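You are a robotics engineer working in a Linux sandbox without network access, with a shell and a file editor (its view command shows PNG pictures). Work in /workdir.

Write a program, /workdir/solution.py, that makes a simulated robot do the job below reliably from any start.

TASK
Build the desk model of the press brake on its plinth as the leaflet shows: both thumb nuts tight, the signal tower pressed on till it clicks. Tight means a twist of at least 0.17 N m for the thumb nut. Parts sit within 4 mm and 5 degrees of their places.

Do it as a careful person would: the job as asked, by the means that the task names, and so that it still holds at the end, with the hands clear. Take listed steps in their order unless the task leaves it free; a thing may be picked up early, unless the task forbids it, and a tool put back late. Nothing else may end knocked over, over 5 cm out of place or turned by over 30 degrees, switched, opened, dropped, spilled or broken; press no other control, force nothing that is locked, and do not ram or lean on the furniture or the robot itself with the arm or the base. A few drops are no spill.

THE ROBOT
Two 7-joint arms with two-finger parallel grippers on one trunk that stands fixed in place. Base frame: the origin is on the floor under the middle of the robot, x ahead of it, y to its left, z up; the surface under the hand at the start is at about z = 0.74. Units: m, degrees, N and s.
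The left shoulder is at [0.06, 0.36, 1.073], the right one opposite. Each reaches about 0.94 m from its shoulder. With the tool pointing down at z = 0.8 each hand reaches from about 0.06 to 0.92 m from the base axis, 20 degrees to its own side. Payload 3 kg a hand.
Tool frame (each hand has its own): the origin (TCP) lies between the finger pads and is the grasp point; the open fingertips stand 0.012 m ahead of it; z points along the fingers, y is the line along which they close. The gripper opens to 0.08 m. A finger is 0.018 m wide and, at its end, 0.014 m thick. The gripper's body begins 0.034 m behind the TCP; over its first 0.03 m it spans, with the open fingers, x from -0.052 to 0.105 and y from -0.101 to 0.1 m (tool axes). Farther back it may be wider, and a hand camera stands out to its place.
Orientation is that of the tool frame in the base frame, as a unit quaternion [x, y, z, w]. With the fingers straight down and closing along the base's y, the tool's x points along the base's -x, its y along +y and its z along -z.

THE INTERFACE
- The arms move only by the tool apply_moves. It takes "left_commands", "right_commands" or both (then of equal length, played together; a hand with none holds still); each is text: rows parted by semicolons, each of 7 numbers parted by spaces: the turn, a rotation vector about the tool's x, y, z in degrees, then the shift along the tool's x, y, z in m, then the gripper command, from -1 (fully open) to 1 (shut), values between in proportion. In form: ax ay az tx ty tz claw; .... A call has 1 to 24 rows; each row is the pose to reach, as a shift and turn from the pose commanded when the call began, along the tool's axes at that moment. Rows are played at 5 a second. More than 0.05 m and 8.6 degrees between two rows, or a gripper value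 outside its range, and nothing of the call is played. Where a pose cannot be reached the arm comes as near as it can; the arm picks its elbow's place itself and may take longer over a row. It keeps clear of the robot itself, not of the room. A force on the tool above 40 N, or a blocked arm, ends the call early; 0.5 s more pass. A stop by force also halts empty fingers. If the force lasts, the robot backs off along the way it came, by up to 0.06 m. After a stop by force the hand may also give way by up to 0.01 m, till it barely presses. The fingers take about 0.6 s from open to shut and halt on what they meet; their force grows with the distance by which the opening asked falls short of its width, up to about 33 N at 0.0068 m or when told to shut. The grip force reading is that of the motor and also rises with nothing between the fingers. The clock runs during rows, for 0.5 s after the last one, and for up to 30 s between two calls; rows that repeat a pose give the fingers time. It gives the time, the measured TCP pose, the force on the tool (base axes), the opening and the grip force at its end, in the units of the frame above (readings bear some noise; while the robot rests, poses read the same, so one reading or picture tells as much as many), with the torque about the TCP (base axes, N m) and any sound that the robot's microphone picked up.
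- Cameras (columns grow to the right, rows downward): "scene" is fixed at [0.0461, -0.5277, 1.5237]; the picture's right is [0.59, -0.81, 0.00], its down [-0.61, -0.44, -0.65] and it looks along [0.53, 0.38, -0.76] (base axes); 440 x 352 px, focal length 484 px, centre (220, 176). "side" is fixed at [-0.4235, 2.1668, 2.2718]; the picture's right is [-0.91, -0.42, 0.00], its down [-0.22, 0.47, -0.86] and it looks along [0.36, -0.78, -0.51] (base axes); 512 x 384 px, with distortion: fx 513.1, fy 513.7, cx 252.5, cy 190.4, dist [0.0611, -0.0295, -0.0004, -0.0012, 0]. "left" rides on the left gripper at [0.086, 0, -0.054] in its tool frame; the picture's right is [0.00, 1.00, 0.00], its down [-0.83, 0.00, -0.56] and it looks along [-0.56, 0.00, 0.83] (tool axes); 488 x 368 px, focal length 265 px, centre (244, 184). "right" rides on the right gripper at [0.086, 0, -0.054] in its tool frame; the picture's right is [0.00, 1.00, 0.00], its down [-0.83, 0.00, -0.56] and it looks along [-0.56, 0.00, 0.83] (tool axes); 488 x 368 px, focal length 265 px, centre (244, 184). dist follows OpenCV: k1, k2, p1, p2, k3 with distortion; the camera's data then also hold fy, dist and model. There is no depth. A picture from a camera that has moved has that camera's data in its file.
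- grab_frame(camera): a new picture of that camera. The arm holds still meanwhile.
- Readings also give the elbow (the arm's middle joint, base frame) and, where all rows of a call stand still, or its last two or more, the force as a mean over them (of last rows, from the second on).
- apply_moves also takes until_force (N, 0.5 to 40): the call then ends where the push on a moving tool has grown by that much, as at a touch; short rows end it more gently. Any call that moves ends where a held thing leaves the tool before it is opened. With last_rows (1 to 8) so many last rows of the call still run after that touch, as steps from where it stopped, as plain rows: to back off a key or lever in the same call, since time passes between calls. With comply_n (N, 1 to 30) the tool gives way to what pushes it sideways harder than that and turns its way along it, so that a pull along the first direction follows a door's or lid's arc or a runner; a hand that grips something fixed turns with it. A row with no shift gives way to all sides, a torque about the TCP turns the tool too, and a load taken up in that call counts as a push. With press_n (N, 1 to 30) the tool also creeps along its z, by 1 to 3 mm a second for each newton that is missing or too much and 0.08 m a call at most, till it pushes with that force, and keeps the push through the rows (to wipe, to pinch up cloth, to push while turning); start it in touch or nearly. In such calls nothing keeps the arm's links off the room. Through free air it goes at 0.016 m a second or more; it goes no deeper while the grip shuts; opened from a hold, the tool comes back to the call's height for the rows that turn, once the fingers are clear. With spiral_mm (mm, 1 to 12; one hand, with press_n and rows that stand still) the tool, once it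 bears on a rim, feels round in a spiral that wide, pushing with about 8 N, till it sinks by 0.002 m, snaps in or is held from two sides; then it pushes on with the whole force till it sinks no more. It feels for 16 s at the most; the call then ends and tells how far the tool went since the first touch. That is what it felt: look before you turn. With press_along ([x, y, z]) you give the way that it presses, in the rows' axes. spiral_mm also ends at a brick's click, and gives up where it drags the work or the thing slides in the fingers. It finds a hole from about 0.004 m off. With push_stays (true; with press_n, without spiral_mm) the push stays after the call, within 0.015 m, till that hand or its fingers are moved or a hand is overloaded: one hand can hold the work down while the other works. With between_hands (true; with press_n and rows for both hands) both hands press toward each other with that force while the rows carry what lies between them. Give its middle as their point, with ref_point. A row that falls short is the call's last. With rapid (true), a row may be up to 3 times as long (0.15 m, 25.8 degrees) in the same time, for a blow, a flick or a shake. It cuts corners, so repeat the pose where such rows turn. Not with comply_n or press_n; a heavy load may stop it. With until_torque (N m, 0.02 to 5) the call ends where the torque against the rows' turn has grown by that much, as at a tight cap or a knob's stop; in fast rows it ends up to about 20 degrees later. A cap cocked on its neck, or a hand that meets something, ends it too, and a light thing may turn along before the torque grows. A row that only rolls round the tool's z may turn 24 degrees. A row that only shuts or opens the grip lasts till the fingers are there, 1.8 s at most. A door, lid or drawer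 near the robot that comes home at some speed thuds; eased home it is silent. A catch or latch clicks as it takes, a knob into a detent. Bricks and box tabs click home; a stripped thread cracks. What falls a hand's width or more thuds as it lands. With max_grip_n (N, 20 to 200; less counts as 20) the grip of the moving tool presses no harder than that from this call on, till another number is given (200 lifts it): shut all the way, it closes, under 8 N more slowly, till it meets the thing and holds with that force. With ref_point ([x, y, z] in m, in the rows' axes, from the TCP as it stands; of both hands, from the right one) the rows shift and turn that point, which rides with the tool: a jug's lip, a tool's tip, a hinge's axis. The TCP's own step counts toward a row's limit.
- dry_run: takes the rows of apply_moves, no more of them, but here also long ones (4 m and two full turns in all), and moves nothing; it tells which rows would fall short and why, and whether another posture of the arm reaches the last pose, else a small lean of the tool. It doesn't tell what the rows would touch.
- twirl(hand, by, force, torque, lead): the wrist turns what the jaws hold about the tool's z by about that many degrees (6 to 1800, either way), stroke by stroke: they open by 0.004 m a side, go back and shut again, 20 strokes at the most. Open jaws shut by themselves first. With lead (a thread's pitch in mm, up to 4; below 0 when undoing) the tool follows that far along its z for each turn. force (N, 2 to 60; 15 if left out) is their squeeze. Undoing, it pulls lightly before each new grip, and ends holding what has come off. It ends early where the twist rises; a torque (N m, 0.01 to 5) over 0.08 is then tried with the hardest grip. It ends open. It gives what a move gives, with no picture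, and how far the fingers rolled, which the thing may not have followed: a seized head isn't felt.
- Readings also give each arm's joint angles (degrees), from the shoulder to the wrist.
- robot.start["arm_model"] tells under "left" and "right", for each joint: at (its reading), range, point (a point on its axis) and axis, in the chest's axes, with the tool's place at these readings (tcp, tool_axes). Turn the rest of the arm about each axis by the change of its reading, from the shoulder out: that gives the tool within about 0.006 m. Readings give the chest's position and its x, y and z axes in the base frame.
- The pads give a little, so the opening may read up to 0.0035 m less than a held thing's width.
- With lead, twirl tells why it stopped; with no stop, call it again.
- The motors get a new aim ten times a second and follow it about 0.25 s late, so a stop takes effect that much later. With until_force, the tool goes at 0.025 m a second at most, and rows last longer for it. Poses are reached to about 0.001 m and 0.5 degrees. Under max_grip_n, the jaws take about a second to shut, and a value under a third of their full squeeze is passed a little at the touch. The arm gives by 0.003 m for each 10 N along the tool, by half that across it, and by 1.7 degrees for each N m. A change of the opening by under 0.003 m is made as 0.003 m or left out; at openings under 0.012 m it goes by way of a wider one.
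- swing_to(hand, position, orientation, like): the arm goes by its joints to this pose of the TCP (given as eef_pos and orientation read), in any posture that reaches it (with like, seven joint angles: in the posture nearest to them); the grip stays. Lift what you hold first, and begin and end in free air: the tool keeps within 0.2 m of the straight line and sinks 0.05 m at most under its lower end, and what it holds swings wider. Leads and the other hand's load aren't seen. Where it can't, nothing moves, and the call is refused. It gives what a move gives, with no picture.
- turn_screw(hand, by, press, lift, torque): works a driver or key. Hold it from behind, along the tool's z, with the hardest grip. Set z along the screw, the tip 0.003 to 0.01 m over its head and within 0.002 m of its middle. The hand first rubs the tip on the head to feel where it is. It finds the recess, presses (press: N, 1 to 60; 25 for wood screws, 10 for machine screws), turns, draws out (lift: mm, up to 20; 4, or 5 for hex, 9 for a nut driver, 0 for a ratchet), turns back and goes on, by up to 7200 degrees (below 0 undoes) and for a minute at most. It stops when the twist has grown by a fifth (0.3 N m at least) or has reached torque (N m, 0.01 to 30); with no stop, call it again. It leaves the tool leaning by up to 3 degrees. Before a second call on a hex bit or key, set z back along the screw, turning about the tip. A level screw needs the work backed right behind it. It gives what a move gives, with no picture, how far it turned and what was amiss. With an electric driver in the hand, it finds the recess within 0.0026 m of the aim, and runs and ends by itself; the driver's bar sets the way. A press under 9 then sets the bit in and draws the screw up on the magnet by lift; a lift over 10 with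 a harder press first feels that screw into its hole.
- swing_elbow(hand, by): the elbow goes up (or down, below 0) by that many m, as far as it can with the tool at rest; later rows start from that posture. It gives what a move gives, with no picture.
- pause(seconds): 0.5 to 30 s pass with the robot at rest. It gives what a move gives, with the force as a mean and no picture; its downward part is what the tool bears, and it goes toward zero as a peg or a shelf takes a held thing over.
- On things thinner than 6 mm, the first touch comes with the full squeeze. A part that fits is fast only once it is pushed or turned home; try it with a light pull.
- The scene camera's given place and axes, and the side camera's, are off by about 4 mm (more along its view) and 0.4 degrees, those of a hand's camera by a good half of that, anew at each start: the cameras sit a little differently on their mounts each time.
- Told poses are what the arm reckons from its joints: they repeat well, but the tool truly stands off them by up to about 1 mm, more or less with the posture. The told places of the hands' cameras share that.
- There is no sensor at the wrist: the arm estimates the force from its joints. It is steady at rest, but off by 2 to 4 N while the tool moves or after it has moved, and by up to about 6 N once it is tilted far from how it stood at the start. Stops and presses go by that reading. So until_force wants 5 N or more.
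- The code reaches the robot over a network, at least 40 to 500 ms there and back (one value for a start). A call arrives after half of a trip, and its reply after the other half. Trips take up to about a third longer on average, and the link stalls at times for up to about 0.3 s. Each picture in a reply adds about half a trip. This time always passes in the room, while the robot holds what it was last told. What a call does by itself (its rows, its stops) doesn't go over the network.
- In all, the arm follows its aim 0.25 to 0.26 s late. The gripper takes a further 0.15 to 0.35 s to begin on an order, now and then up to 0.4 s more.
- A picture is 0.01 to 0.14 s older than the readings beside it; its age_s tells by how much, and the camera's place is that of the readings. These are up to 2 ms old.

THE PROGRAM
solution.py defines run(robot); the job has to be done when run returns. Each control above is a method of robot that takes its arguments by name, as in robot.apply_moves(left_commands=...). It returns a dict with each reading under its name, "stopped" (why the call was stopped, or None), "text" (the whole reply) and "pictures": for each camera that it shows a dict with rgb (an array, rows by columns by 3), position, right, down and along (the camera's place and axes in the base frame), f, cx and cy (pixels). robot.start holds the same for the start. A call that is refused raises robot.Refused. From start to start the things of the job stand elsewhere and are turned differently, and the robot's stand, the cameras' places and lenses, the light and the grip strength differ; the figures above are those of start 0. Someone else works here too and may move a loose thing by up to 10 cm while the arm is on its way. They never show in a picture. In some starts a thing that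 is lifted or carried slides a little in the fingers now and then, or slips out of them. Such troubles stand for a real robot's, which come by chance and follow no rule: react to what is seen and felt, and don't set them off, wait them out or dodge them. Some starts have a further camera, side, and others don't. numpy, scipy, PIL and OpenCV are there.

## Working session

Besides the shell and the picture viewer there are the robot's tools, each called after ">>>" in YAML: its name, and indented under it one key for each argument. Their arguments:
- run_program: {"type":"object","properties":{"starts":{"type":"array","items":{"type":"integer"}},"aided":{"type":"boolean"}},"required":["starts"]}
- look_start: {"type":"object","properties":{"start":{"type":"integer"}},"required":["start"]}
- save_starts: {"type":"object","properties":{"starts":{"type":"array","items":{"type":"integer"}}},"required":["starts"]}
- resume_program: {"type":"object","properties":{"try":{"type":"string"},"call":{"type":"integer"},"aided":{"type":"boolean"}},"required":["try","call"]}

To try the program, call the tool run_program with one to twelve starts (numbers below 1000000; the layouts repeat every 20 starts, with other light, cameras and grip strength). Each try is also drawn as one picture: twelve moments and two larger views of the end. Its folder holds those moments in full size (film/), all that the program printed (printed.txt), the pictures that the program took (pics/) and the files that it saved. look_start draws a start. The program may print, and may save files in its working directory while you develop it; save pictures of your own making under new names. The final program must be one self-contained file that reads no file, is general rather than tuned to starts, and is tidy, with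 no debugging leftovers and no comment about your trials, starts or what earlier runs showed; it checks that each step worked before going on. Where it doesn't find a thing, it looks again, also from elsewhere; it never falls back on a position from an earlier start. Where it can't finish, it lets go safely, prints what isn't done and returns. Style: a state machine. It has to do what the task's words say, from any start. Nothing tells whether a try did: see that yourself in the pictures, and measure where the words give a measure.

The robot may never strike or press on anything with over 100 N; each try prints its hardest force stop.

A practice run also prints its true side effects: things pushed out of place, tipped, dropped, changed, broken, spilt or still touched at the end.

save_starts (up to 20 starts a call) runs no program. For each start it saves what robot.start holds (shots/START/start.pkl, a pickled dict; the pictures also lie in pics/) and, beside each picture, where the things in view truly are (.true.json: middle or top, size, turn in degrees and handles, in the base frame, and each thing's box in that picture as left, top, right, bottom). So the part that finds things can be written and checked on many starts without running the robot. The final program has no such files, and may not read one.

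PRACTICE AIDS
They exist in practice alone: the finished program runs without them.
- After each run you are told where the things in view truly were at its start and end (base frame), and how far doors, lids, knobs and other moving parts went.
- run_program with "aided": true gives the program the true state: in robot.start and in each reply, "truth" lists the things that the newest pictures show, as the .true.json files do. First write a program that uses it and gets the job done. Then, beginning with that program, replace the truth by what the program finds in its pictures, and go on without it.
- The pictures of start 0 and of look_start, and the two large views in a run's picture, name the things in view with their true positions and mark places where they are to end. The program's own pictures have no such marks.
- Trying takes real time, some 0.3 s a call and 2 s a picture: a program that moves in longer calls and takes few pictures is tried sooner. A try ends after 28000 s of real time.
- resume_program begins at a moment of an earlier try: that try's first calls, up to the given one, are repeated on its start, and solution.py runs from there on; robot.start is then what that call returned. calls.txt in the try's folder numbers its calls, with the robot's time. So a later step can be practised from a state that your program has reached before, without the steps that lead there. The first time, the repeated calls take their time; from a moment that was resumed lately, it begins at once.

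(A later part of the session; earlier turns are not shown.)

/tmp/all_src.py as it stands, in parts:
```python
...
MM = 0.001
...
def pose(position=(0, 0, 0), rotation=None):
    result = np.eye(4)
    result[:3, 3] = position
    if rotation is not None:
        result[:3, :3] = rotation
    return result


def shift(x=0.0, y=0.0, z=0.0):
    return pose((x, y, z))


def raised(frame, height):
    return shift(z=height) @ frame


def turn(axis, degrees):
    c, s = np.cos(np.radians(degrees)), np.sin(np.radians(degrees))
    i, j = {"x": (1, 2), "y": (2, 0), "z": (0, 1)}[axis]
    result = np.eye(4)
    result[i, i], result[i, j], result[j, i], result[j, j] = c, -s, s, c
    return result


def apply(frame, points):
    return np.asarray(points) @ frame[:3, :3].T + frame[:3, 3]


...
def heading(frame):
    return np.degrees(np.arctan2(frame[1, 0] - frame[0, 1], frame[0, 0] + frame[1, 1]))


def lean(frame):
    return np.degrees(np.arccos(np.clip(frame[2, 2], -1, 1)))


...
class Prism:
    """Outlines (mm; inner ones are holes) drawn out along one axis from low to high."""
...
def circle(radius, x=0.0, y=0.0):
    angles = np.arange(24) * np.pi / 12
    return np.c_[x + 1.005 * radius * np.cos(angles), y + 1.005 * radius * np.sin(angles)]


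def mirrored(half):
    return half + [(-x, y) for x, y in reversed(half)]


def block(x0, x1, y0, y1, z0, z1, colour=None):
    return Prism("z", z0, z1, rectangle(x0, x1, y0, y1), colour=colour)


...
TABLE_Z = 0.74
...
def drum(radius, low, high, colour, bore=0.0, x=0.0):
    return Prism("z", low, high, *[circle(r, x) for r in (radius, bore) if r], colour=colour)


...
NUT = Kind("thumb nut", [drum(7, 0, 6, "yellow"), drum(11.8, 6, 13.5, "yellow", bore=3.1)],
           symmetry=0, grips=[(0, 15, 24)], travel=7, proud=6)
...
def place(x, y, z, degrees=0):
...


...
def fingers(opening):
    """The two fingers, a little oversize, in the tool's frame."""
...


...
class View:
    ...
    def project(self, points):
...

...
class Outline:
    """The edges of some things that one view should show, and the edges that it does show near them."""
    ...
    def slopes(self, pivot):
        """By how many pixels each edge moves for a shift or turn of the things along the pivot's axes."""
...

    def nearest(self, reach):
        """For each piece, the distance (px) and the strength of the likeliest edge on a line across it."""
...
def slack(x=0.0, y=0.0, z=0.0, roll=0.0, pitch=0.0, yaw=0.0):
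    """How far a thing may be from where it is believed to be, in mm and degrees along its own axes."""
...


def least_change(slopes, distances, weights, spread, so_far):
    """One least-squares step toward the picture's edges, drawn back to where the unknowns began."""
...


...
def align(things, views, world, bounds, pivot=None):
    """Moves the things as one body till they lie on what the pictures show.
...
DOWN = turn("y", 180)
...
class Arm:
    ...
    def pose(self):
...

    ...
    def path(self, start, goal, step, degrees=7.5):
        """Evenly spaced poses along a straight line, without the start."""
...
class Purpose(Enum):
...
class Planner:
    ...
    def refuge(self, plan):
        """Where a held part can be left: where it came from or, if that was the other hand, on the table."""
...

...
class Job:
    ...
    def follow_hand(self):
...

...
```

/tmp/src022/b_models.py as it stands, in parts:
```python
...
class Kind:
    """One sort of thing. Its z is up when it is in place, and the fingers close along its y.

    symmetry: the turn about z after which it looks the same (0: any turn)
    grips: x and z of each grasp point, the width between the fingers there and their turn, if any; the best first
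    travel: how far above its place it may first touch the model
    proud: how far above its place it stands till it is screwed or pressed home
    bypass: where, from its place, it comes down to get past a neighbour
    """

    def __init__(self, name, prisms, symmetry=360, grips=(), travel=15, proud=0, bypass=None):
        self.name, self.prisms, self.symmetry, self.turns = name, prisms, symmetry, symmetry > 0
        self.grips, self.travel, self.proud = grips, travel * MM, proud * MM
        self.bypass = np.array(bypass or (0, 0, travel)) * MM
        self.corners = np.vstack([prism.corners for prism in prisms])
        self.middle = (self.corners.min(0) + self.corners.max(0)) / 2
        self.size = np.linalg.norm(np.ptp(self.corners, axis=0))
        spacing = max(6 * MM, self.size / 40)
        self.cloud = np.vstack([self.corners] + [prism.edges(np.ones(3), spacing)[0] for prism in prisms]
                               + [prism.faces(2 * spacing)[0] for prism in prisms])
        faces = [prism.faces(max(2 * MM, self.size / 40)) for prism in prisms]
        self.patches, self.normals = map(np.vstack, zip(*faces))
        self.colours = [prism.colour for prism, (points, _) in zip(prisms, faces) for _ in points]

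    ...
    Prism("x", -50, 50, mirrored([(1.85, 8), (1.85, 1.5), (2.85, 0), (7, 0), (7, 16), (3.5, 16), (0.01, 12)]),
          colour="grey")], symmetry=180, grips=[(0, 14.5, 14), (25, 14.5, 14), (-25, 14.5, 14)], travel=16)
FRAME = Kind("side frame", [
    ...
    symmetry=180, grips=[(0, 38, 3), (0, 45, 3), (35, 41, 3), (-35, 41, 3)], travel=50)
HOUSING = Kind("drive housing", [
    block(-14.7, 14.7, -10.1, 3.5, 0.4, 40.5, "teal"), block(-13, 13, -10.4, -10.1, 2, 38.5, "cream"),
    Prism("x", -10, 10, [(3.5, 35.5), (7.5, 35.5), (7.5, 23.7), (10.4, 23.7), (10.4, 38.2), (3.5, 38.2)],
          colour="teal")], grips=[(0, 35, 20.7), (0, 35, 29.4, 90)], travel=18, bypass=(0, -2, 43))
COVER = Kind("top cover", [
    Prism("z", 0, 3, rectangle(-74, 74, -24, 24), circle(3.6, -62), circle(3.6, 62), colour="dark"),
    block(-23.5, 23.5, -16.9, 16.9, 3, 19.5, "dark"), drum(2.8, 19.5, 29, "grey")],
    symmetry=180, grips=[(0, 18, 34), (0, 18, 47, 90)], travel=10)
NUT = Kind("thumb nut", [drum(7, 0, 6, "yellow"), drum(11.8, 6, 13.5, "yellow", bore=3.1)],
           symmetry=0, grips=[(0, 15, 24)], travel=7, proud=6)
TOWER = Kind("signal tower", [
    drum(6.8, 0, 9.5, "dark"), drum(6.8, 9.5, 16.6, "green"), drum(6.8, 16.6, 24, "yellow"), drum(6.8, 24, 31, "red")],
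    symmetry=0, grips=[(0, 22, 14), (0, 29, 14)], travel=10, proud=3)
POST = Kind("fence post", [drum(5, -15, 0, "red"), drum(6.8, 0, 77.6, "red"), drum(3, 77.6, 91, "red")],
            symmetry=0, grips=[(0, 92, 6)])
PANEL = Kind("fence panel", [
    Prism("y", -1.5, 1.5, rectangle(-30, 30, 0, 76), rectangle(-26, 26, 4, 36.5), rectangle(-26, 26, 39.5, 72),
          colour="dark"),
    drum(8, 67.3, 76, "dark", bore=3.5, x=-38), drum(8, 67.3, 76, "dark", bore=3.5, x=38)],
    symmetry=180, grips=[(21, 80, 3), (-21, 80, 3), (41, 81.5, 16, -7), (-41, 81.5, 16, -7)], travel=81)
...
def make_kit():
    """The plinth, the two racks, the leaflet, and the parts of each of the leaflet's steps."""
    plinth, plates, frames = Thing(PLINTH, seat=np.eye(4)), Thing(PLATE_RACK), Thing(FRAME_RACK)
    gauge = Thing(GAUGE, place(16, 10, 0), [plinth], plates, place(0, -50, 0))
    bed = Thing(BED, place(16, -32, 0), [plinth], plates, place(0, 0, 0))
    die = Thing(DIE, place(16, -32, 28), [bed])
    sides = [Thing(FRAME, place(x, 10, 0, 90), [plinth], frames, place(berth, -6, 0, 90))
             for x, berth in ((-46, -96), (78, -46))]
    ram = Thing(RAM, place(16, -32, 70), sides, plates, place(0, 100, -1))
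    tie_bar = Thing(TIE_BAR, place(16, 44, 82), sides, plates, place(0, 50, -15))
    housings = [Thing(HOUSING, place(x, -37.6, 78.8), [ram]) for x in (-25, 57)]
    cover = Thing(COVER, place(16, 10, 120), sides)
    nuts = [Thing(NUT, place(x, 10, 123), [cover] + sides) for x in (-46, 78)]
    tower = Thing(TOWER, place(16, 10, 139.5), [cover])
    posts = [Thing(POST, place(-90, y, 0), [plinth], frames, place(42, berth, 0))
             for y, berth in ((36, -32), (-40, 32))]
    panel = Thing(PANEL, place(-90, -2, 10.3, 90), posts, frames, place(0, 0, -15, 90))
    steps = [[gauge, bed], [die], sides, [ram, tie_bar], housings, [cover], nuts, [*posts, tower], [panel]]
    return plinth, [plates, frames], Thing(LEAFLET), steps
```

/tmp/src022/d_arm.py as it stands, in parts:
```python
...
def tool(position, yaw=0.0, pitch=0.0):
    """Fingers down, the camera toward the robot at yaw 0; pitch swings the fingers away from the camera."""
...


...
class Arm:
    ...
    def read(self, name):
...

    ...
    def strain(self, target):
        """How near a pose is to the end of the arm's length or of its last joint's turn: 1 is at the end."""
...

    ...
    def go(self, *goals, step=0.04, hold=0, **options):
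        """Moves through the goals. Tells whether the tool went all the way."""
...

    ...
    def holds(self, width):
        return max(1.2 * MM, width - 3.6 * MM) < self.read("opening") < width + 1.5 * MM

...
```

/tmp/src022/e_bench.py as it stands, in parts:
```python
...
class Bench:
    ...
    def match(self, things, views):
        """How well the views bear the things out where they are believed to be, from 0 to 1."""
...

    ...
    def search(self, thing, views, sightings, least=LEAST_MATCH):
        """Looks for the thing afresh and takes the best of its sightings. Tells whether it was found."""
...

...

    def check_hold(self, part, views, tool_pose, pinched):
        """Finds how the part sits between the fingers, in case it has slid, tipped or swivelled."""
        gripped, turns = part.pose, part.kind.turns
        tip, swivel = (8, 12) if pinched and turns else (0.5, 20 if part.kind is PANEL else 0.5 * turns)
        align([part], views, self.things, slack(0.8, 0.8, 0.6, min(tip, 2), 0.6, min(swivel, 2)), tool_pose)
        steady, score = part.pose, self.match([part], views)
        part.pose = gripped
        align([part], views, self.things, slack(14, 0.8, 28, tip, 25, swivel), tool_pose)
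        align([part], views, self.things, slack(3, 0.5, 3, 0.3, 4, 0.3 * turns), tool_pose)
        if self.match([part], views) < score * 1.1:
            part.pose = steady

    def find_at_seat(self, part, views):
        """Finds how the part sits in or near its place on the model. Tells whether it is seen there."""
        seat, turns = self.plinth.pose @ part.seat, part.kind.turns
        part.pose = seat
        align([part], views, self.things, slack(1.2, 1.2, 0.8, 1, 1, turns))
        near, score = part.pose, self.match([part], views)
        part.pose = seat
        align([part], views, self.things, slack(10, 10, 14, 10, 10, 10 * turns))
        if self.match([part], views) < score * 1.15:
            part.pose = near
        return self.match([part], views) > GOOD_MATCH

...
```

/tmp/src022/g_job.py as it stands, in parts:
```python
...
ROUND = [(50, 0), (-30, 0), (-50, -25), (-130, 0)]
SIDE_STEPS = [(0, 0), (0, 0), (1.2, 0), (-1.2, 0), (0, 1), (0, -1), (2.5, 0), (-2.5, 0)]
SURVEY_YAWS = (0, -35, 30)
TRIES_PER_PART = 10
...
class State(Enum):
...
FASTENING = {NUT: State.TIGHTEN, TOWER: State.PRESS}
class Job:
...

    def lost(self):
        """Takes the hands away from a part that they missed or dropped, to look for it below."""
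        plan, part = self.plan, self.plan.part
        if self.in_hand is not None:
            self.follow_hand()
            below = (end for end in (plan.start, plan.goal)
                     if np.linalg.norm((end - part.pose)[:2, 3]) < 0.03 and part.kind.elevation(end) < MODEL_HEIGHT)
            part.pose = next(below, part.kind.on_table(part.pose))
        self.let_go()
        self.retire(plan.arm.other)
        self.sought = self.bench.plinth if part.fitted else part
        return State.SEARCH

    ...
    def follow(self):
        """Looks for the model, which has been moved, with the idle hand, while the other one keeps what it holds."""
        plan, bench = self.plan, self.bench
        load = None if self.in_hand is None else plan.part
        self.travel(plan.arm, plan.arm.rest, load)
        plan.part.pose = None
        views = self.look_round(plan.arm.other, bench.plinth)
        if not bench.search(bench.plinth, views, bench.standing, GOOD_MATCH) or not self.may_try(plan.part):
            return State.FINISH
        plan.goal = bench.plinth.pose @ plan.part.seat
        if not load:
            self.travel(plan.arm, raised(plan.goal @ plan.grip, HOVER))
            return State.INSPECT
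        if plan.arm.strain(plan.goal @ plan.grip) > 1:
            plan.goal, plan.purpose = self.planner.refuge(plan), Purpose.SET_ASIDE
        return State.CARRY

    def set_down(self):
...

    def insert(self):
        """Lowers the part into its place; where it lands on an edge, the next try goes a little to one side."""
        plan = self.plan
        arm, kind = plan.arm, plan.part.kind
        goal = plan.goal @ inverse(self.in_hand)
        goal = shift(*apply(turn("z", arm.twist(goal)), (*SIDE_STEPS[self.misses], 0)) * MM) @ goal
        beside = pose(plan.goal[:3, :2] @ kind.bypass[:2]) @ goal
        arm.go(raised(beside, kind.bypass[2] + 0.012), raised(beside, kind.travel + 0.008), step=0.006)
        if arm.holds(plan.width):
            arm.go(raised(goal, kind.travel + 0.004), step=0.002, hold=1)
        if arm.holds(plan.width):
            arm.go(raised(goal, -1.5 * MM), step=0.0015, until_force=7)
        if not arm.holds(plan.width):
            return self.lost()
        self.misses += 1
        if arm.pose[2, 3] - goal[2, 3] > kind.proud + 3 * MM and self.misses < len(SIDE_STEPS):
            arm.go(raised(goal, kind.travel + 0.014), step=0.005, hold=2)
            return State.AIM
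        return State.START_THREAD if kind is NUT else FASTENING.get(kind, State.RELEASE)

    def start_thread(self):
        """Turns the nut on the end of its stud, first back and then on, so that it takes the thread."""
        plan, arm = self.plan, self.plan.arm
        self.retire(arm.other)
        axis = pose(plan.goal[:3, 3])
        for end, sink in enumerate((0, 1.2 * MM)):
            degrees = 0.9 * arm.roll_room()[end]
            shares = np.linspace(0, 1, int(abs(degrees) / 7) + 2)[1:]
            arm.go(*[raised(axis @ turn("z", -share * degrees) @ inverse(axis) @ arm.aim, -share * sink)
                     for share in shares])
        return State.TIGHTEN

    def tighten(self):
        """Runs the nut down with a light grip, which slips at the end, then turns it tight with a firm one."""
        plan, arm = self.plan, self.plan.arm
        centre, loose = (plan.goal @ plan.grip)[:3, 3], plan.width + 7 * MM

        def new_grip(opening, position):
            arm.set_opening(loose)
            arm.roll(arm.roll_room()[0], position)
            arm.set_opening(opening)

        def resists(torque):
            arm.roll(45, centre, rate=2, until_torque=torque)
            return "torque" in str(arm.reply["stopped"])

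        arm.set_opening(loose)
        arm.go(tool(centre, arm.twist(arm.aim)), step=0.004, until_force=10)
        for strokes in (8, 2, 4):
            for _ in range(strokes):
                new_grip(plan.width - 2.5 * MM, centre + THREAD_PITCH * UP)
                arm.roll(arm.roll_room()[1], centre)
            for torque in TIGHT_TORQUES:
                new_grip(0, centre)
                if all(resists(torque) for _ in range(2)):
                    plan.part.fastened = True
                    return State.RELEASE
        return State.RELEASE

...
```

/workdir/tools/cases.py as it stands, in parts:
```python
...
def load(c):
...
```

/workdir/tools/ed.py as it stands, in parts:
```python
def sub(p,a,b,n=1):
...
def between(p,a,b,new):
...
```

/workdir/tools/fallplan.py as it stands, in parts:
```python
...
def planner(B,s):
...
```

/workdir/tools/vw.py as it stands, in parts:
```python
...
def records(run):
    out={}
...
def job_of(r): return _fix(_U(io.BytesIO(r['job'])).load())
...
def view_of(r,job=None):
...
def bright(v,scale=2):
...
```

```bash
cd /workdir && cat /tmp/h0.txt /tmp/h1.txt; cat > /tmp/b.py <<'E'
import sys;sys.path[:0]=['/workdir/tools']
from vw import *
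O=[o for k in(0,1) for o in pickle.load(open(f'/tmp/holds{k}.pkl','rb')) if o['u']]
def err(o,h): return (o['V']@DOWN)[:3,:3].T@(o['u']['centre']-apply(o['H'][h][0],o['mid']))*1e3
print({o['kind']:o['u']['size'] for o in O if o['u']['tilt']==0})
for k in sorted({o['kind'] for o in O}):
    print(k,sum(o['kind']==k for o in O))
    for h in('0','steady','slid','wide'):
        E=np.array([err(o,h) for o in O if o['kind']==k and o['first']]);print('   %-7s'%h,'med',np.median(E,0),'rms',np.sqrt((E**2).mean(0)),'max',np.abs(E).max(0))
E
python /tmp/b.py
```

```text
{'back gauge': [0.088, 0.016, 0.063], 'drive housing': [0.03, 0.021, 0.041], 'side frame': [0.006, 0.098, 0.145], 'ram': [0.148, 0.003, 0.064], 'top cover': [0.148, 0.048, 0.029], 'thumb nut': [0.024, 0.024, 0.014], 'fence panel': [0.016, 0.092, 0.076], 'bed': [0.14, 0.003, 0.059], 'die': [0.1, 0.014, 0.016], 'tie bar': [0.148, 0.003, 0.037], 'fence post': [0.014, 0.014, 0.106]}
back gauge 42
   0       med [-0.66  0.16 -0.18] rms [1.01 0.44 1.57] max [3.6  0.93 9.85]
   steady  med [-0.53  0.05 -0.52] rms [0.96 0.54 1.62] max [3.57 1.34 9.67]
   slid    med [-0.4   0.04 -0.79] rms [0.74 0.54 0.94] max [2.48 1.3  1.77]
   wide    med [-0.3   0.05 -0.62] rms [0.78 0.53 1.  ] max [2.51 1.36 3.31]
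bed 32
   0       med [-0.05  0.01 -0.1 ] rms [0.82 0.46 0.38] max [3.05 1.19 0.75]
   steady  med [-0.2  -0.   -0.29] rms [0.73 0.38 0.47] max [2.7  1.09 0.91]
   slid    med [-0.15 -0.01 -0.64] rms [0.73 0.39 0.76] max [2.91 1.09 1.36]
   wide    med [-0.34 -0.02 -0.62] rms [0.75 0.38 0.75] max [1.91 1.13 1.36]
die 28
   0       med [-0.2   0.02  0.  ] rms [0.64 0.4  0.45] max [1.22 0.9  1.4 ]
   steady  med [-0.23 -0.03 -0.13] rms [0.59 0.48 0.45] max [1.1  1.35 1.1 ]
   slid    med [-0.21 -0.04 -0.27] rms [0.58 0.48 0.52] max [1.12 1.35 1.06]
   wide    med [-0.32 -0.02 -0.2 ] rms [3.94 0.49 0.57] max [11.47  1.39  1.31]
drive housing 74
   0       med [-1.08  0.11  0.45] rms [1.22 0.41 0.6 ] max [2.49 1.33 1.45]
   steady  med [-1.2   0.01  0.17] rms [1.25 0.49 0.53] max [2.33 1.71 1.51]
   slid    med [-0.92  0.04 -0.3 ] rms [1.12 0.47 0.76] max [3.03 1.35 1.95]
   wide    med [-0.75  0.03 -0.05] rms [1.32 0.46 0.94] max [3.59 1.31 2.98]
fence panel 22
   0       med [0.   0.15 0.04] rms [0.72 0.62 0.54] max [1.11 1.57 1.05]
   steady  med [ 0.12 -0.02 -0.27] rms [0.62 0.33 0.48] max [1.43 0.67 1.06]
   slid    med [ 0.01 -0.02 -0.13] rms [0.57 0.37 0.56] max [1.42 0.83 1.31]
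   wide    med [ 0.23 -0.01 -0.29] rms [0.7  0.3  0.73] max [1.81 0.66 1.53]
fence post 66
   0       med [ 0.81  0.03 -0.09] rms [0.99 0.38 0.94] max [2.25 0.88 3.64]
   steady  med [ 0.28 -0.03 -0.09] rms [0.74 0.42 0.94] max [1.82 1.21 3.8 ]
   slid    med [ 0.21 -0.03  0.49] rms [0.69 0.42 1.17] max [1.6  1.19 3.12]
   wide    med [-0.1  -0.03  0.65] rms [1.08 0.42 1.61] max [5.37 1.23 3.64]
ram 27
   0       med [-0.33  0.18 -0.1 ] rms [1.57 0.48 0.69] max [5.17 1.29 2.9 ]
   steady  med [-0.36  0.32 -0.52] rms [1.37 0.48 0.73] max [4.82 0.95 2.16]
   slid    med [-0.21  0.33 -0.67] rms [1.33 0.48 0.84] max [4.71 0.96 1.64]
   wide    med [-0.3   0.31 -0.66] rms [0.61 0.49 0.84] max [1.36 0.95 1.6 ]
side frame 70
   0       med [-0.12  0.05 -0.1 ] rms [0.72 0.44 0.44] max [1.83 1.15 1.03]
   steady  med [-0.16  0.09 -0.23] rms [0.59 0.46 0.43] max [1.71 1.26 1.08]
   slid    med [-0.17  0.11 -0.27] rms [0.58 0.47 0.51] max [1.74 1.27 1.4 ]
   wide    med [-0.23  0.08 -0.32] rms [0.66 0.46 0.53] max [1.9  1.16 1.34]
thumb nut 54
   0       med [-0.21 -0.03  0.25] rms [0.63 0.4  0.72] max [1.54 1.02 3.05]
   steady  med [-0.38 -0.04  0.24] rms [0.69 0.45 0.65] max [1.69 1.65 2.57]
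   slid    med [-0.48 -0.05  0.3 ] rms [0.75 0.42 0.61] max [1.9  1.68 1.69]
   wide    med [-0.98 -0.05  0.94] rms [1.71 0.45 1.43] max [3.56 1.75 2.92]
tie bar 26
   0       med [ 0.22  0.18 -0.08] rms [1.43 0.47 1.01] max [3.04 1.01 4.  ]
   steady  med [ 0.38  0.06 -0.3 ] rms [1.11 0.55 0.9 ] max [2.69 1.18 3.53]
   slid    med [ 0.37  0.07 -0.38] rms [1.16 0.55 0.76] max [2.78 1.21 1.7 ]
   wide    med [-0.17  0.06 -0.31] rms [0.78 0.56 1.08] max [1.77 1.24 4.25]
top cover 22
   0       med [-0.12  0.02 -0.05] rms [0.48 0.5  2.45] max [ 1.03  0.97 11.4 ]
   steady  med [-0.32 -0.06 -0.16] rms [0.58 0.6  2.33] max [ 1.22  1.39 10.84]
   slid    med [-0.28 -0.06 -0.17] rms [0.55 0.6  0.35] max [1.27 1.39 0.76]
   wide    med [-0.31 -0.06 -0.18] rms [0.56 0.61 0.51] max [1.29 1.41 1.63]
```

```bash
cd /workdir && cat >> /tmp/b.py <<'E'
print('----')
for o in sorted(O,key=lambda o:-o['H']['wide'][1]/(o['H']['slid'][1]+1e-6)):
    r=o['H']['wide'][1]/(o['H']['slid'][1]+1e-6);a,b=err(o,'slid'),err(o,'wide')
    if r>1.06 or np.hypot(a[0],a[1])>2.4 or abs(o['u']['tilt']-lean(o['H']['slid'][0]))>2.2: print(o['run'][:3],o['run'][9:],o['n'],o['kind'][-7:],'r %.2f s %.2f'%(r,o['H']['slid'][1]),a[::2].round(1),b[::2].round(1),'tilt',o['u']['tilt'],'%.0f %.0f'%(lean(o['H']['slid'][0]),lean(o['H']['wide'][0])))
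E
python /tmp/b.py | sed -n '/----/,$p'
```

```text
----
021 161 31 k gauge r 1.35 s 0.60 [-2.5  1.5] [-0.  -0.3] tilt 1 0 1
017 134 117 e panel r 1.34 s 0.51 [ 2.1 -0.5] [-0.5 -0.1] tilt 5 1 6
017 134 119 e panel r 1.31 s 0.54 [ 1.9 -1.1] [-0.6 -0.5] tilt 5 1 6
017 138 74 ram r 1.23 s 0.60 [-3.9 -0.1] [-0.7 -0.3] tilt 0 0 0
021 162 42 bed r 1.23 s 0.57 [-2.9 -1. ] [ 0.7 -0.9] tilt 0 0 0
017 134 93 umb nut r 1.22 s 0.53 [0.3 0.4] [-0.2  0.9] tilt 0 0 2
021 171 45 ram r 1.19 s 0.62 [-4.7 -0.6] [-0.5 -0.4] tilt 0 0 0
017 122 74 umb nut r 1.17 s 0.50 [ 0.8 -0.1] [-1.6  2.1] tilt 0 0 0
022 181 70 umb nut r 1.17 s 0.51 [0.5 0.1] [-2.2  2.1] tilt 0 0 0
017 125 87 umb nut r 1.16 s 0.54 [-1.6  0.2] [-2.7  1.1] tilt 0 0 1
022 192 86 umb nut r 1.16 s 0.52 [-0.9  0.5] [-2.8  1.9] tilt 0 0 1
017 120 73 umb nut r 1.16 s 0.51 [-0.6 -0.1] [-0.5  0.1] tilt 1 0 2
021 177 46 ce post r 1.15 s 0.65 [1.1 1.3] [0. 2.] tilt 1 0 1
022 183 90 umb nut r 1.15 s 0.51 [-0.7  0.4] [-3.3  2.6] tilt 0 0 1
022 188 68 housing r 1.14 s 0.61 [-2.3  0.4] [ 0.  -0.4] tilt 0 0 3
022 187 128 ce post r 1.14 s 0.65 [-0.  -0.3] [-1.2 -0.5] tilt 1 0 1
022 196 95 e panel r 1.14 s 0.62 [-0.4 -0.1] [ 0.2 -1.2] tilt 1 1 1
017 127 101 umb nut r 1.14 s 0.51 [-0.7  0.2] [-3.6  2.4] tilt 0 0 1
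017 138 79 tie bar r 1.14 s 0.66 [ 2.8 -1.7] [-0.5 -0. ] tilt 4 0 5
022 180 84 umb nut r 1.13 s 0.54 [ 0.7 -0.8] [ 0.5 -0.1] tilt 0 0 2
022 185 134 ce post r 1.13 s 0.67 [-0.2  1.1] [-0.7  2.1] tilt 1 1 1
017 120 86 ce post r 1.12 s 0.58 [1.6 0. ] [0.7 0.5] tilt 0 0 1
022 185 83 tie bar r 1.12 s 0.69 [-0.1  0.9] [-0.8  0.4] tilt 3 0 3
022 194 99 umb nut r 1.12 s 0.52 [0. 0.] [-3.1  2.8] tilt 0 0 0
022 192 98 umb nut r 1.12 s 0.61 [-0.8  0.5] [-0.7  0.4] tilt 1 0 1
017 126 81 umb nut r 1.12 s 0.54 [-1.3  1. ] [-1.4  1.2] tilt 0 0 2
017 126 76 umb nut r 1.12 s 0.50 [0.4 0.8] [-1.2  2.2] tilt 1 0 1
021 178 49 ce post r 1.12 s 0.61 [-7. -0.] [-4.1 -1. ] tilt 2 0 6
017 125 75 housing r 1.11 s 0.54 [-0.2 -1.1] [-2.3  0. ] tilt 2 0 1
017 139 79 umb nut r 1.11 s 0.54 [-1.2  0.9] [-3.5  2.5] tilt 1 0 1
022 194 104 umb nut r 1.10 s 0.55 [-0.2  1.1] [-2.3  2.6] tilt 0 0 1
022 197 36 umb nut r 1.10 s 0.53 [ 0.8 -0.4] [ 0.8 -0.3] tilt 0 0 2
022 188 78 umb nut r 1.10 s 0.53 [-0.4  0.5] [-2.6  2.4] tilt 0 0 0
022 187 84 housing r 1.10 s 0.44 [-1.7  0.1] [-2.2  0.3] tilt 1 0 2
021 178 47 ce post r 1.10 s 0.60 [-5.8  0.4] [-4.3 -1.1] tilt 2 0 6
021 178 43 ce post r 1.10 s 0.59 [-0.1 -2.6] [-5.4  0.4] tilt 1 0 0
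022 180 94 ce post r 1.09 s 0.61 [ 0.8 -0.1] [0.2 0.6] tilt 1 0 1
017 127 68 tie bar r 1.09 s 0.68 [ 1.9 -0.8] [-0.6 -0.7] tilt 0 0 0
017 134 88 umb nut r 1.09 s 0.51 [0.1 0.5] [-0.9  1. ] tilt 0 0 2
017 134 39 housing r 1.09 s 0.57 [-1.1  0.2] [-0.8 -0.6] tilt 0 0 1
017 127 111 ce post r 1.09 s 0.58 [-0.5 -0.3] [-0.9  0.8] tilt 1 0 1
022 187 109 ce post r 1.09 s 0.56 [0.2 0.9] [-0.4 -2.7] tilt 1 1 1
022 192 128 e panel r 1.09 s 0.59 [-0.1 -0.2] [ 0.4 -1.2] tilt 1 1 1
022 180 89 umb nut r 1.09 s 0.54 [-0.2  1.4] [-0.1  1.2] tilt 0 0 2
019 149 30 umb nut r 1.09 s 0.42 [-0.5 -0.5] [-1.3 -0.1] tilt 0 0 3
021 170 73 tie bar r 1.09 s 0.74 [ 0.6 -0. ] [-0.1 -0.1] tilt 0 0 0
022 197 33 housing r 1.08 s 0.51 [-1.   0.4] [ 0.8 -1.1] tilt 2 0 1
022 187 138 e panel r 1.08 s 0.53 [ 0.4 -0.4] [-0.4 -0.2] tilt 0 0 1
022 189 96 ce post r 1.08 s 0.70 [1.2 0.4] [ 2.5 -2.3] tilt 1 1 2
017 127 73 housing r 1.08 s 0.57 [ 0.5 -0.7] [-0.3  0.4] tilt 1 0 2
017 138 46 e frame r 1.08 s 0.64 [0.2 0.1] [ 0.3 -0. ] tilt 1 1 1
022 194 84 housing r 1.08 s 0.61 [-1.2  0.1] [-2.4  1.5] tilt 0 0 1
022 194 42 bed r 1.07 s 0.74 [-0.   0.8] [-0.9  0.6] tilt 0 0 0
022 180 58 housing r 1.07 s 0.58 [ 0.  -0.9] [-0.3  0. ] tilt 0 0 3
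019 149 68 housing r 1.07 s 0.48 [-1.3  1.1] [-1.9  1.5] tilt 0 0 3
019 149 78 umb nut r 1.07 s 0.47 [-1.   0.7] [-2.7  2. ] tilt 0 0 1
017 138 41 e frame r 1.06 s 0.72 [ 0.1 -0.3] [ 0.  -0.6] tilt 0 0 1
022 187 53 housing r 1.06 s 0.55 [-0.8 -0.2] [-2.5  2.1] tilt 0 0 2
021 164 75 ce post r 1.06 s 0.63 [0.7 2.1] [1.7 3.1] tilt 1 0 4
022 197 79 umb nut r 1.06 s 0.53 [-0.5  0.1] [-1.5  1. ] tilt 0 0 1
017 122 54 tie bar r 1.06 s 0.78 [ 2.5 -1.2] [ 0.5 -1. ] tilt 0 0 0
021 178 45 ce post r 1.05 s 0.64 [-5.7 -1.8] [-4.1 -0.7] tilt 1 0 4
017 125 33 housing r 1.02 s 0.63 [-3.  1.] [-3.6  1.5] tilt 0 0 0
```

```bash
cd /workdir && cat > /tmp/c.py <<'E'
import sys;sys.path[:0]=['/workdir/tools']
from vw import *
A=pickle.load(open('/tmp/aims.pkl','rb'));O=[o for k in(0,1) for o in pickle.load(open(f'/tmp/holds{k}.pkl','rb'))]
rows=[]
def crop(v,t,world,S=6,h=36):
    c=np.round(v.project(t.middle)).astype(int);a=np.clip(c-h,0,(488-2*h,368-2*h));im=bright(v,S)[a[1]*S:(a[1]+2*h)*S,a[0]*S:(a[0]+2*h)*S].copy()
    for p in Outline([t],v,world).pixels: cv2.circle(im,tuple(np.round((p-a+.5)*S-.5).astype(int).tolist()),1,(255,0,0),-1)
    return im
for run,n in(('022_start183',90),('022_start181',70),('022_start194',99),('022_start188',78)):
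    o=[o for o in O if o['run']==run and o['n']==n][0];c=A[o['i']];j=job_of(c['b']);t=j.plan.part;t.pose=o['H']['slid'][0];V=[view_of(c[k],j) for k in 'ab'];V[1].told_camera=o['cam']
    rows.append(np.vstack([crop(v,t,j.bench.things,5,40) for v in V]))
cv2.imwrite('view/v.png',np.hstack(rows))
E
python /tmp/c.py
```

```text
(no output)
```

View /workdir/view/v.png

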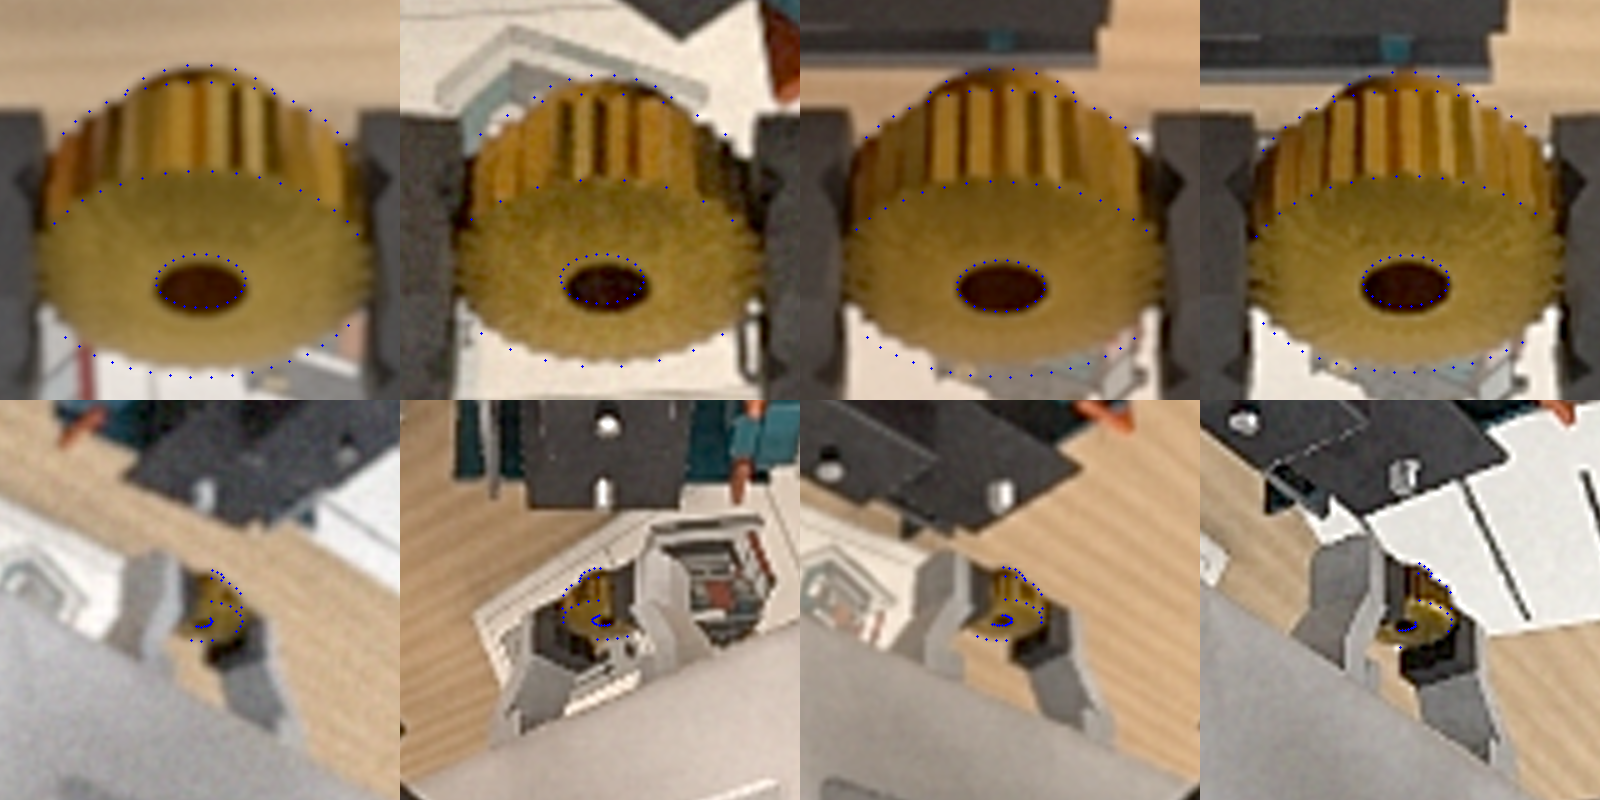

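```bash
cd /workdir && cat > tools/shape.py <<'E'
"""fits a kind's sizes to the recorded views, with the part at its true place.  shape.py KIND"""
import os,sys;sys.path[:0]=['/workdir/tools']
os.environ['OMP_NUM_THREADS']=os.environ['OPENBLAS_NUM_THREADS']='1'
from vw import *
import types
cv2.setNumThreads(1)
name=sys.argv[1];K=globals()[name]
SH=dict(NUT=([7,6,11.5,14,3.1],7,lambda a,b,c,d,e:[drum(a,0,b,'yellow'),drum(c,b,d,'yellow',bore=e)]),
 HOUSING=([14.7,-10.1,3.5,0.4,40.5,10,35.5,38.2,10.4,23.7,13,2,38.5],20.5,lambda a,b,c,d,e,f,g,h,i,j,k,l,m:[block(-a,a,b,c,d,e,'teal'),block(-k,k,b-.3,b,l,m,'cream'),Prism('x',-f,f,[(c,g),(7.5,g),(7.5,j),(i,j),(i,h),(c,h)],colour='teal')]),
 POST=([5,-15,6.8,0,77.6,3,91],38,lambda a,b,c,d,e,f,g:[drum(a,b,d,'red'),drum(c,d,e,'red'),drum(f,e,g,'red')]))
x0,zc,make=SH[name];C=[]
for d in sorted(glob.glob('/workdir/runs/022*')):
    R=records(d.split('/')[-1]);seen=Counter()
    for n,r in R.items():
        if r['state'] not in('approach','aim','inspect'):continue
        j=job_of(r);p=j.plan;t=p.part
        if t.kind is not K or p.pinched or seen[r['state']]>=(2 if r['state']=='approach' else 4):continue
        if r['state']=='aim':j.follow_hand()
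        u=min([u for u in r['truth'] if u['name'].endswith(K.name)],key=lambda u:np.linalg.norm(u['centre']-t.middle),default=None)
        if u is None or u['tilt']>1 or np.linalg.norm(u['centre']-t.middle)>.005:continue
        seen[r['state']]+=1;v=view_of(r,j);del v.edges,v.colours
        P=pose(u['centre'],t.pose[:3,:3])@shift(z=-zc*MM)
        if P[2,3]<TABLE_Z+.002 and K is not POST:P[2,3]=TABLE_Z
        C.append((v,P,[o for o in j.bench.things if o is not t and o.pose is not None and np.linalg.norm(o.middle-t.middle)<.12 and r['state']=='inspect']))
print(len(C))
def score(x):
    k=types.SimpleNamespace(prisms=make(*x),middle=K.middle);s=0
    for v,P,W in C:
        t=types.SimpleNamespace(kind=k,pose=P);L=Outline([t],v,W+[t])
        if len(L.points)<10:continue
        d,w=L.nearest(2.);J=L.slopes(P);sp=slack(.35,.35,.25,.3,.3,.5);st=least_change(J,d,w*L.weights*.5,sp,np.zeros(6));L.pixels=L.pixels+L.across*(J@st)[:,None]
        s+=(L.weights@L.nearest(1.6)[1]-((st/sp)**2).sum())/L.weights.sum()
    return s/len(C)
x=np.array(x0,float);print(x,score(x))
for h in(.5,.35,.3):
    for i in range(len(x)):
        e=np.eye(len(x))[i]*h;a,b,c=score(x-e),score(x),score(x+e);x[i]+=h*np.clip((c-a)/(2*max(2*b-a-c,1e-6)),-1.5,1.5)
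    print(x,score(x),flush=True)
E
(python tools/shape.py NUT > /tmp/n.txt 2>&1; python tools/shape.py POST > /tmp/p.txt 2>&1) & python tools/shape.py HOUSING > /tmp/h.txt 2>&1; wait; cat /tmp/n.txt /tmp/p.txt /tmp/h.txt
```

```text
116
[ 7.   6.  11.5 14.   3.1] 0.601918793567053
[ 6.63  6.02 11.55 13.25  2.35] 0.6395079660101314
[ 6.67  6.06 11.68 13.18  2.18] 0.6490824407287216
[ 6.78  6.19 11.71 13.16  2.03] 0.6517489663063525
108
[  5.  -15.    6.8   0.   77.6   3.   91. ] 0.6445030920580039
[  4.51 -14.25   6.63  -0.75  76.85   2.73  90.25] 0.6865564639069676
[  4.52 -14.24   6.62  -1.03  76.32   2.78  89.92] 0.6999638374743216
[  4.51 -14.1    6.64  -0.87  75.87   2.78  89.75] 0.7098168580443863
76
[ 14.7 -10.1   3.5   0.4  40.5  10.   35.5  38.2  10.4  23.7  13.    2.   38.5] 0.605434144131349
[ 13.95 -10.12   3.1    0.75  40.67   9.25  36.25  38.72  10.42  24.19  12.25   2.75  37.75] 0.6621976018490959
[ 13.93 -10.12   3.2    0.92  40.82   9.78  36.33  39.07  10.41  24.72  12.19   2.87  38.27] 0.68178689590702
[ 13.92 -10.12   3.17   0.94  40.85   9.81  36.43  39.09  10.4   24.79  12.2    2.93  38.26] 0.6823120584633461
```

```bash
cd /workdir && cat > /tmp/c.py <<'E'
import sys;sys.path[:0]=['/workdir/tools']
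from vw import *
def crop(v,t,world,S=6,h=36):
    c=np.round(v.project(t.middle)).astype(int);a=np.clip(c-h,0,(488-2*h,368-2*h));im=bright(v,S)[a[1]*S:(a[1]+2*h)*S,a[0]*S:(a[0]+2*h)*S].copy()
    for p in Outline([t],v,world).pixels: cv2.circle(im,tuple(np.round((p-a+.5)*S-.5).astype(int).tolist()),1,(0,0,255) if t.kind is HOUSING else (255,0,0),-1)
    return im
ims=[]
for run in('022_start188','022_start194'):
    R=records(run);k=Counter()
    for n,r in R.items():
        if r['state']=='approach':
            j=job_of(r);t=j.plan.part
            if t.kind in(HOUSING,POST,NUT) and k[t.kind]<1+(t.kind is HOUSING):
                k[t.kind]+=1;u=min(r['truth'],key=lambda u:np.linalg.norm(u['centre']-t.middle));t.pose=shift(*(u['centre']-t.middle)[:2])@t.pose;ims.append(crop(view_of(r,j),t,j.bench.things,4,50))
cv2.imwrite('view/v.png',np.vstack([np.hstack(ims[:4]),np.hstack(ims[4:])]))
E
python /tmp/c.py
```

```text
(no output)
```

View /workdir/view/v.png

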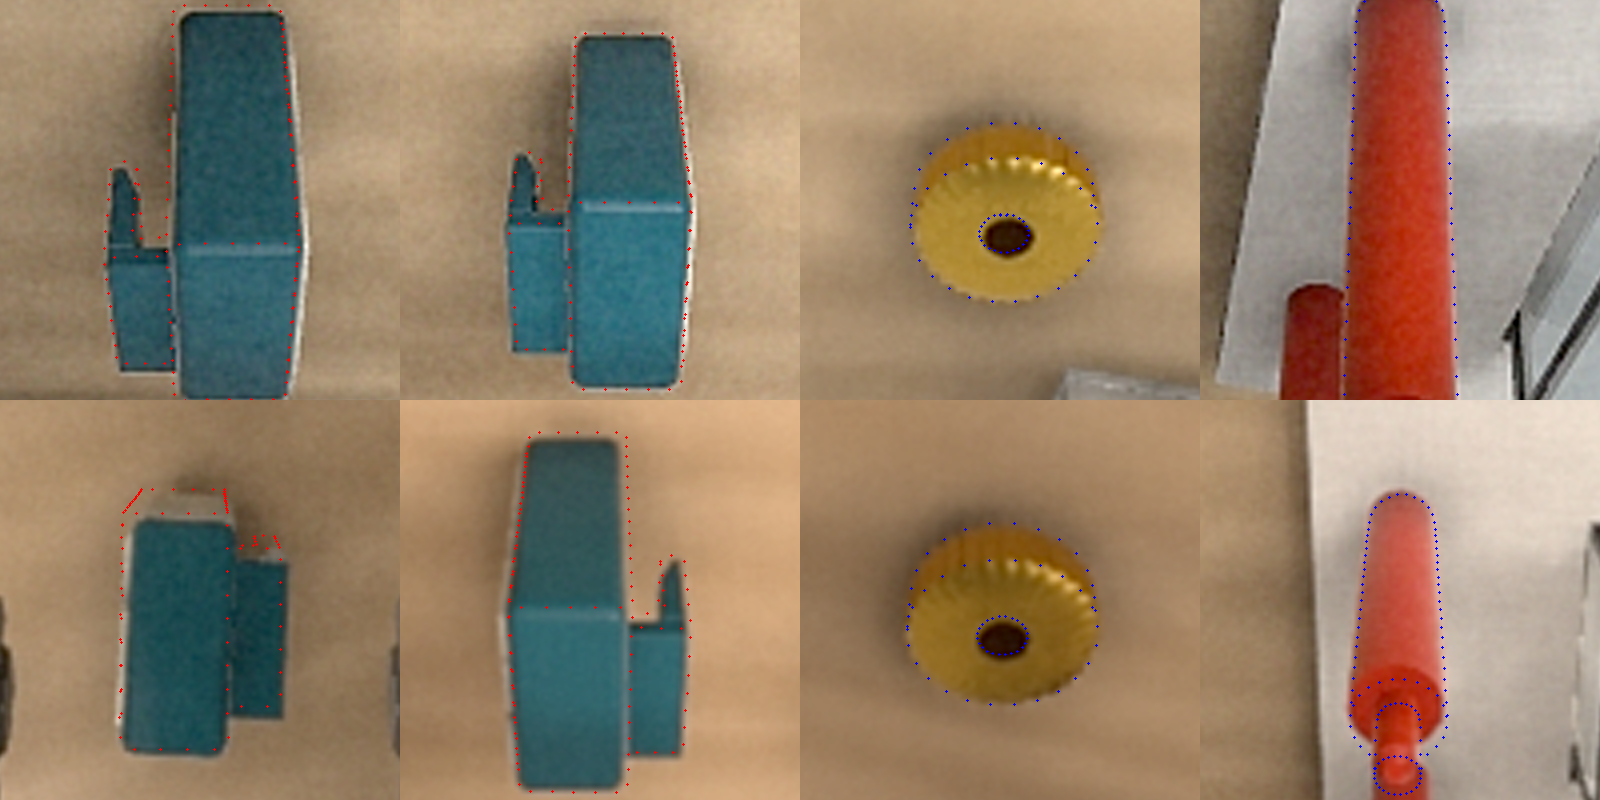

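```bash
cd /workdir && python - <<'E'
import sys;sys.path[:0]=['tools']
from ed import *
m='src/b_models.py'
between(m,'HOUSING = Kind(','COVER = Kind(','''HOUSING = Kind("drive housing", [
    Prism("y", -10.1, 3.2, mirrored([(12.6, 0), (14.1, 1), (14.1, 40.9)]), colour="teal"),
    block(-12.3, 12.3, -10.4, -10.1, 2.9, 38.3, "cream"),
    Prism("x", -9.8, 9.8, [(3.2, 36.4), (7.5, 36.4), (7.5, 24.6), (10.4, 24.6), (10.4, 39.1), (3.2, 39.1)],
          colour="teal")], grips=[(0, 35, 20.7), (0, 35, 29.4, 90)], travel=18, leeway=3, bypass=(0, -2, 43))
''')
sub(m,'place(x, -37.6, 78.8)','place(x, -37.6, 78.5)')
between(m,'NUT = Kind(','TOWER = Kind(','''NUT = Kind("thumb nut", [drum(6.8, 0, 6.1, "yellow"), drum(11.6, 6.1, 13.3, "yellow", bore=2.4)],
           symmetry=0, grips=[(0, 15, 24)], travel=7, leeway=10)
''')
sub(m,'travel=10, proud=3)','travel=10, leeway=6.5)')
between(m,'POST = Kind(','PANEL = Kind(','''POST = Kind("fence post", [drum(4.6, -13.5, 0, "red"), drum(6.7, 0, 77, "red"), drum(2.8, 77, 91, "red")],
            symmetry=0, grips=[(0, 93, 6)], leeway=8)
''')
sub(m,'place(42, berth, 0)','place(42, berth, -1)')
sub(m,'grips=[(0, 14.5, 14), (25, 14.5, 14), (-25, 14.5, 14)], travel=16)','grips=[(0, 14.5, 14), (25, 14.5, 14), (-25, 14.5, 14)], travel=16)')
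sub(m,'    proud: how far above its place it stands till it is screwed or pressed home\n','    leeway: how far above its place it may stop without having landed on an edge\n')
sub(m,'proud=0,','leeway=4,');sub(m,'self.proud = grips, travel * MM, proud * MM','self.leeway = grips, travel * MM, leeway * MM')
sub('src/d_arm.py','< width + 1.5 * MM','< width + 2.2 * MM')
between('src/e_bench.py','    def check_hold','    def find_at_seat','''    def check_hold(self, part, views, tool_pose, pinched):
        """Finds how the part sits between the fingers. It may have slid down or, less likely, tipped or swivelled."""
        gripped, turns = part.pose, part.kind.turns
        tip, swivel = (8, 12) if pinched and turns else (0.5, 20 if part.kind is PANEL else 0.5 * turns)
        plumb = tool(tool_pose[:3, 3], heading(tool_pose @ DOWN))
        align([part], views, self.things, slack(0.8, 0.8, 25, min(tip, 2), 0.6, min(swivel, 2)), plumb)
        slid, score = part.pose, self.match([part], views)
        part.pose = gripped
        align([part], views, self.things, slack(14, 0.8, 28, tip, 25, swivel), tool_pose)
        align([part], views, self.things, slack(3, 0.5, 3, 0.3, 4, 0.3 * turns), tool_pose)
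        if self.match([part], views) < score * (1.08 if turns else 1.25):
            part.pose = slid

''')
g='src/g_job.py'
between(g,'SIDE_STEPS =','SURVEY_YAWS','SIDE_STEPS = [0.75 * MM * np.sqrt(number) * turn("z", 137.5 * number)[:3, 0] for number in range(12)]\n')
between(g,'    def insert','    def start_thread','''    def insert(self):
        """Lowers the part into its place; where it lands on an edge, the next try goes a little to one side."""
        plan = self.plan
        arm, kind = plan.arm, plan.part.kind
        goal = pose(SIDE_STEPS[self.misses]) @ plan.goal @ inverse(self.in_hand)
        beside = pose(plan.goal[:3, :2] @ kind.bypass[:2]) @ goal
        arm.go(raised(beside, kind.bypass[2] + 0.012), raised(beside, kind.travel + 0.008), step=0.006)
        if arm.holds(plan.width):
            arm.go(raised(goal, kind.travel + 0.004), step=0.002, hold=1)
        if arm.holds(plan.width):
            arm.go(raised(goal, -2 * MM), step=0.0015, until_force=7)
        if not arm.holds(plan.width):
            return self.lost()
        if arm.pose[2, 3] - goal[2, 3] < kind.leeway:
            return State.START_THREAD if kind is NUT else FASTENING.get(kind, State.RELEASE)
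        self.misses += 1
        arm.go(raised(goal, kind.travel + 0.014), step=0.005, hold=2)
        if self.misses < len(SIDE_STEPS):
            return State.AIM
        arm.go(raised(beside, kind.travel + 0.016), step=0.002)
        return self.take_back()

''')
sub(g,'''        if plan.arm.strain(plan.goal @ plan.grip) > 1:
            plan.goal, plan.purpose = self.planner.refuge(plan), Purpose.SET_ASIDE
        return State.CARRY
''','''        return State.CARRY if plan.arm.strain(plan.goal @ plan.grip) <= 1 else self.take_back()
''')
sub(g,'''    def lost(self):''','''    def take_back(self):
        """Turns the plan round, so that the part is set down and can be taken afresh."""
        self.plan.goal, self.plan.purpose = self.planner.refuge(self.plan), Purpose.SET_ASIDE
        return State.CARRY

    def lost(self):''')
sub(g,'''                new_grip(0, centre)
                if all''','''                new_grip(0, centre)
                if not arm.holds(plan.width):
                    return State.RELEASE
                if all''')
E
grep -n "proud" -r src tools dev/*.py | head; python build.py; mkdir -p /tmp/oldholds; cp /tmp/holds?.pkl /tmp/oldholds; for r in runs/022*; do grep -h -A1 "until_force': 7" $r/log.txt | grep -c . >/dev/null; done; python - <<'E'
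import glob,re,collections,numpy as np
S=collections.defaultdict(list)
for f in sorted(glob.glob('/workdir/runs/022*/log.txt')+glob.glob('/workdir/runs/017*/log.txt')):
    L=open(f).read().split('\n');k=None
    for i,l in enumerate(L):
        if l.startswith('INSERT'):k=l.split('@')[0]
        if "until_force': 7" in l and 'err' in L[i+1]: S[k].append(float(re.search(r'err \[(.*?)\]',L[i+1])[1].split()[2])-1.5)
for k,v in S.items():print(k,len(v),' '.join('%.1f'%x for x in np.percentile(v,[0,10,50])),'|',' '.join('%.1f'%x for x in sorted(v)[-14:]))
E
```

```text
2161 lines
INSERT back gauge  24 -0.2 0.0 0.3 | 0.3 0.3 0.3 0.4 0.4 0.4 0.4 0.5 0.5 0.5 0.6 0.7 0.9 1.2
INSERT bed  22 -0.7 -0.5 0.1 | 0.0 0.0 0.1 0.1 0.2 0.2 0.2 0.3 0.3 0.3 0.4 0.5 0.5 0.6
INSERT die  21 -0.6 -0.3 -0.1 | -0.1 -0.1 -0.1 -0.1 -0.0 0.1 0.1 0.1 0.1 0.1 0.2 0.2 0.3 0.4
INSERT side frame  42 -0.6 -0.2 0.2 | 0.3 0.3 0.3 0.4 0.4 0.4 0.4 0.4 0.4 0.5 0.5 0.6 0.6 0.8
INSERT ram  42 -2.2 -1.9 -0.4 | 0.4 0.4 0.4 0.4 0.4 0.5 0.5 0.6 0.6 0.6 0.6 0.7 0.7 0.9
INSERT tie bar  42 -2.4 -2.0 -0.7 | -0.1 -0.1 -0.0 0.1 0.1 0.2 0.2 0.2 0.3 0.3 0.3 0.4 0.5 0.7
INSERT drive housing  48 -1.5 -1.1 -0.3 | 0.1 0.1 0.1 0.1 0.1 0.1 0.2 0.2 0.4 0.4 0.6 3.5 3.6 4.5
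INSERT top cover  20 -0.6 -0.4 0.0 | -0.1 -0.1 -0.1 -0.0 0.0 0.2 0.2 0.2 0.2 0.2 0.2 0.3 0.4 0.5
INSERT thumb nut  40 3.3 3.9 5.3 | 5.7 5.7 5.7 5.7 5.7 5.7 5.7 5.8 5.8 5.8 5.8 5.8 6.1 6.2
INSERT fence post  53 -1.5 0.0 1.3 | 3.2 3.2 3.5 3.6 3.7 3.7 3.8 4.1 4.1 4.2 4.2 16.9 17.0 17.2
INSERT signal tower  30 1.5 2.0 2.9 | 3.2 3.2 3.3 6.0 6.3 6.3 6.5 6.8 6.9 7.1 7.4 7.5 8.0 8.0
INSERT fence panel  53 -2.1 -1.9 -1.3 | -0.7 -0.6 -0.6 -0.5 -0.5 -0.4 -0.4 -0.4 -0.3 -0.1 -0.0 0.0 12.6 14.4
```

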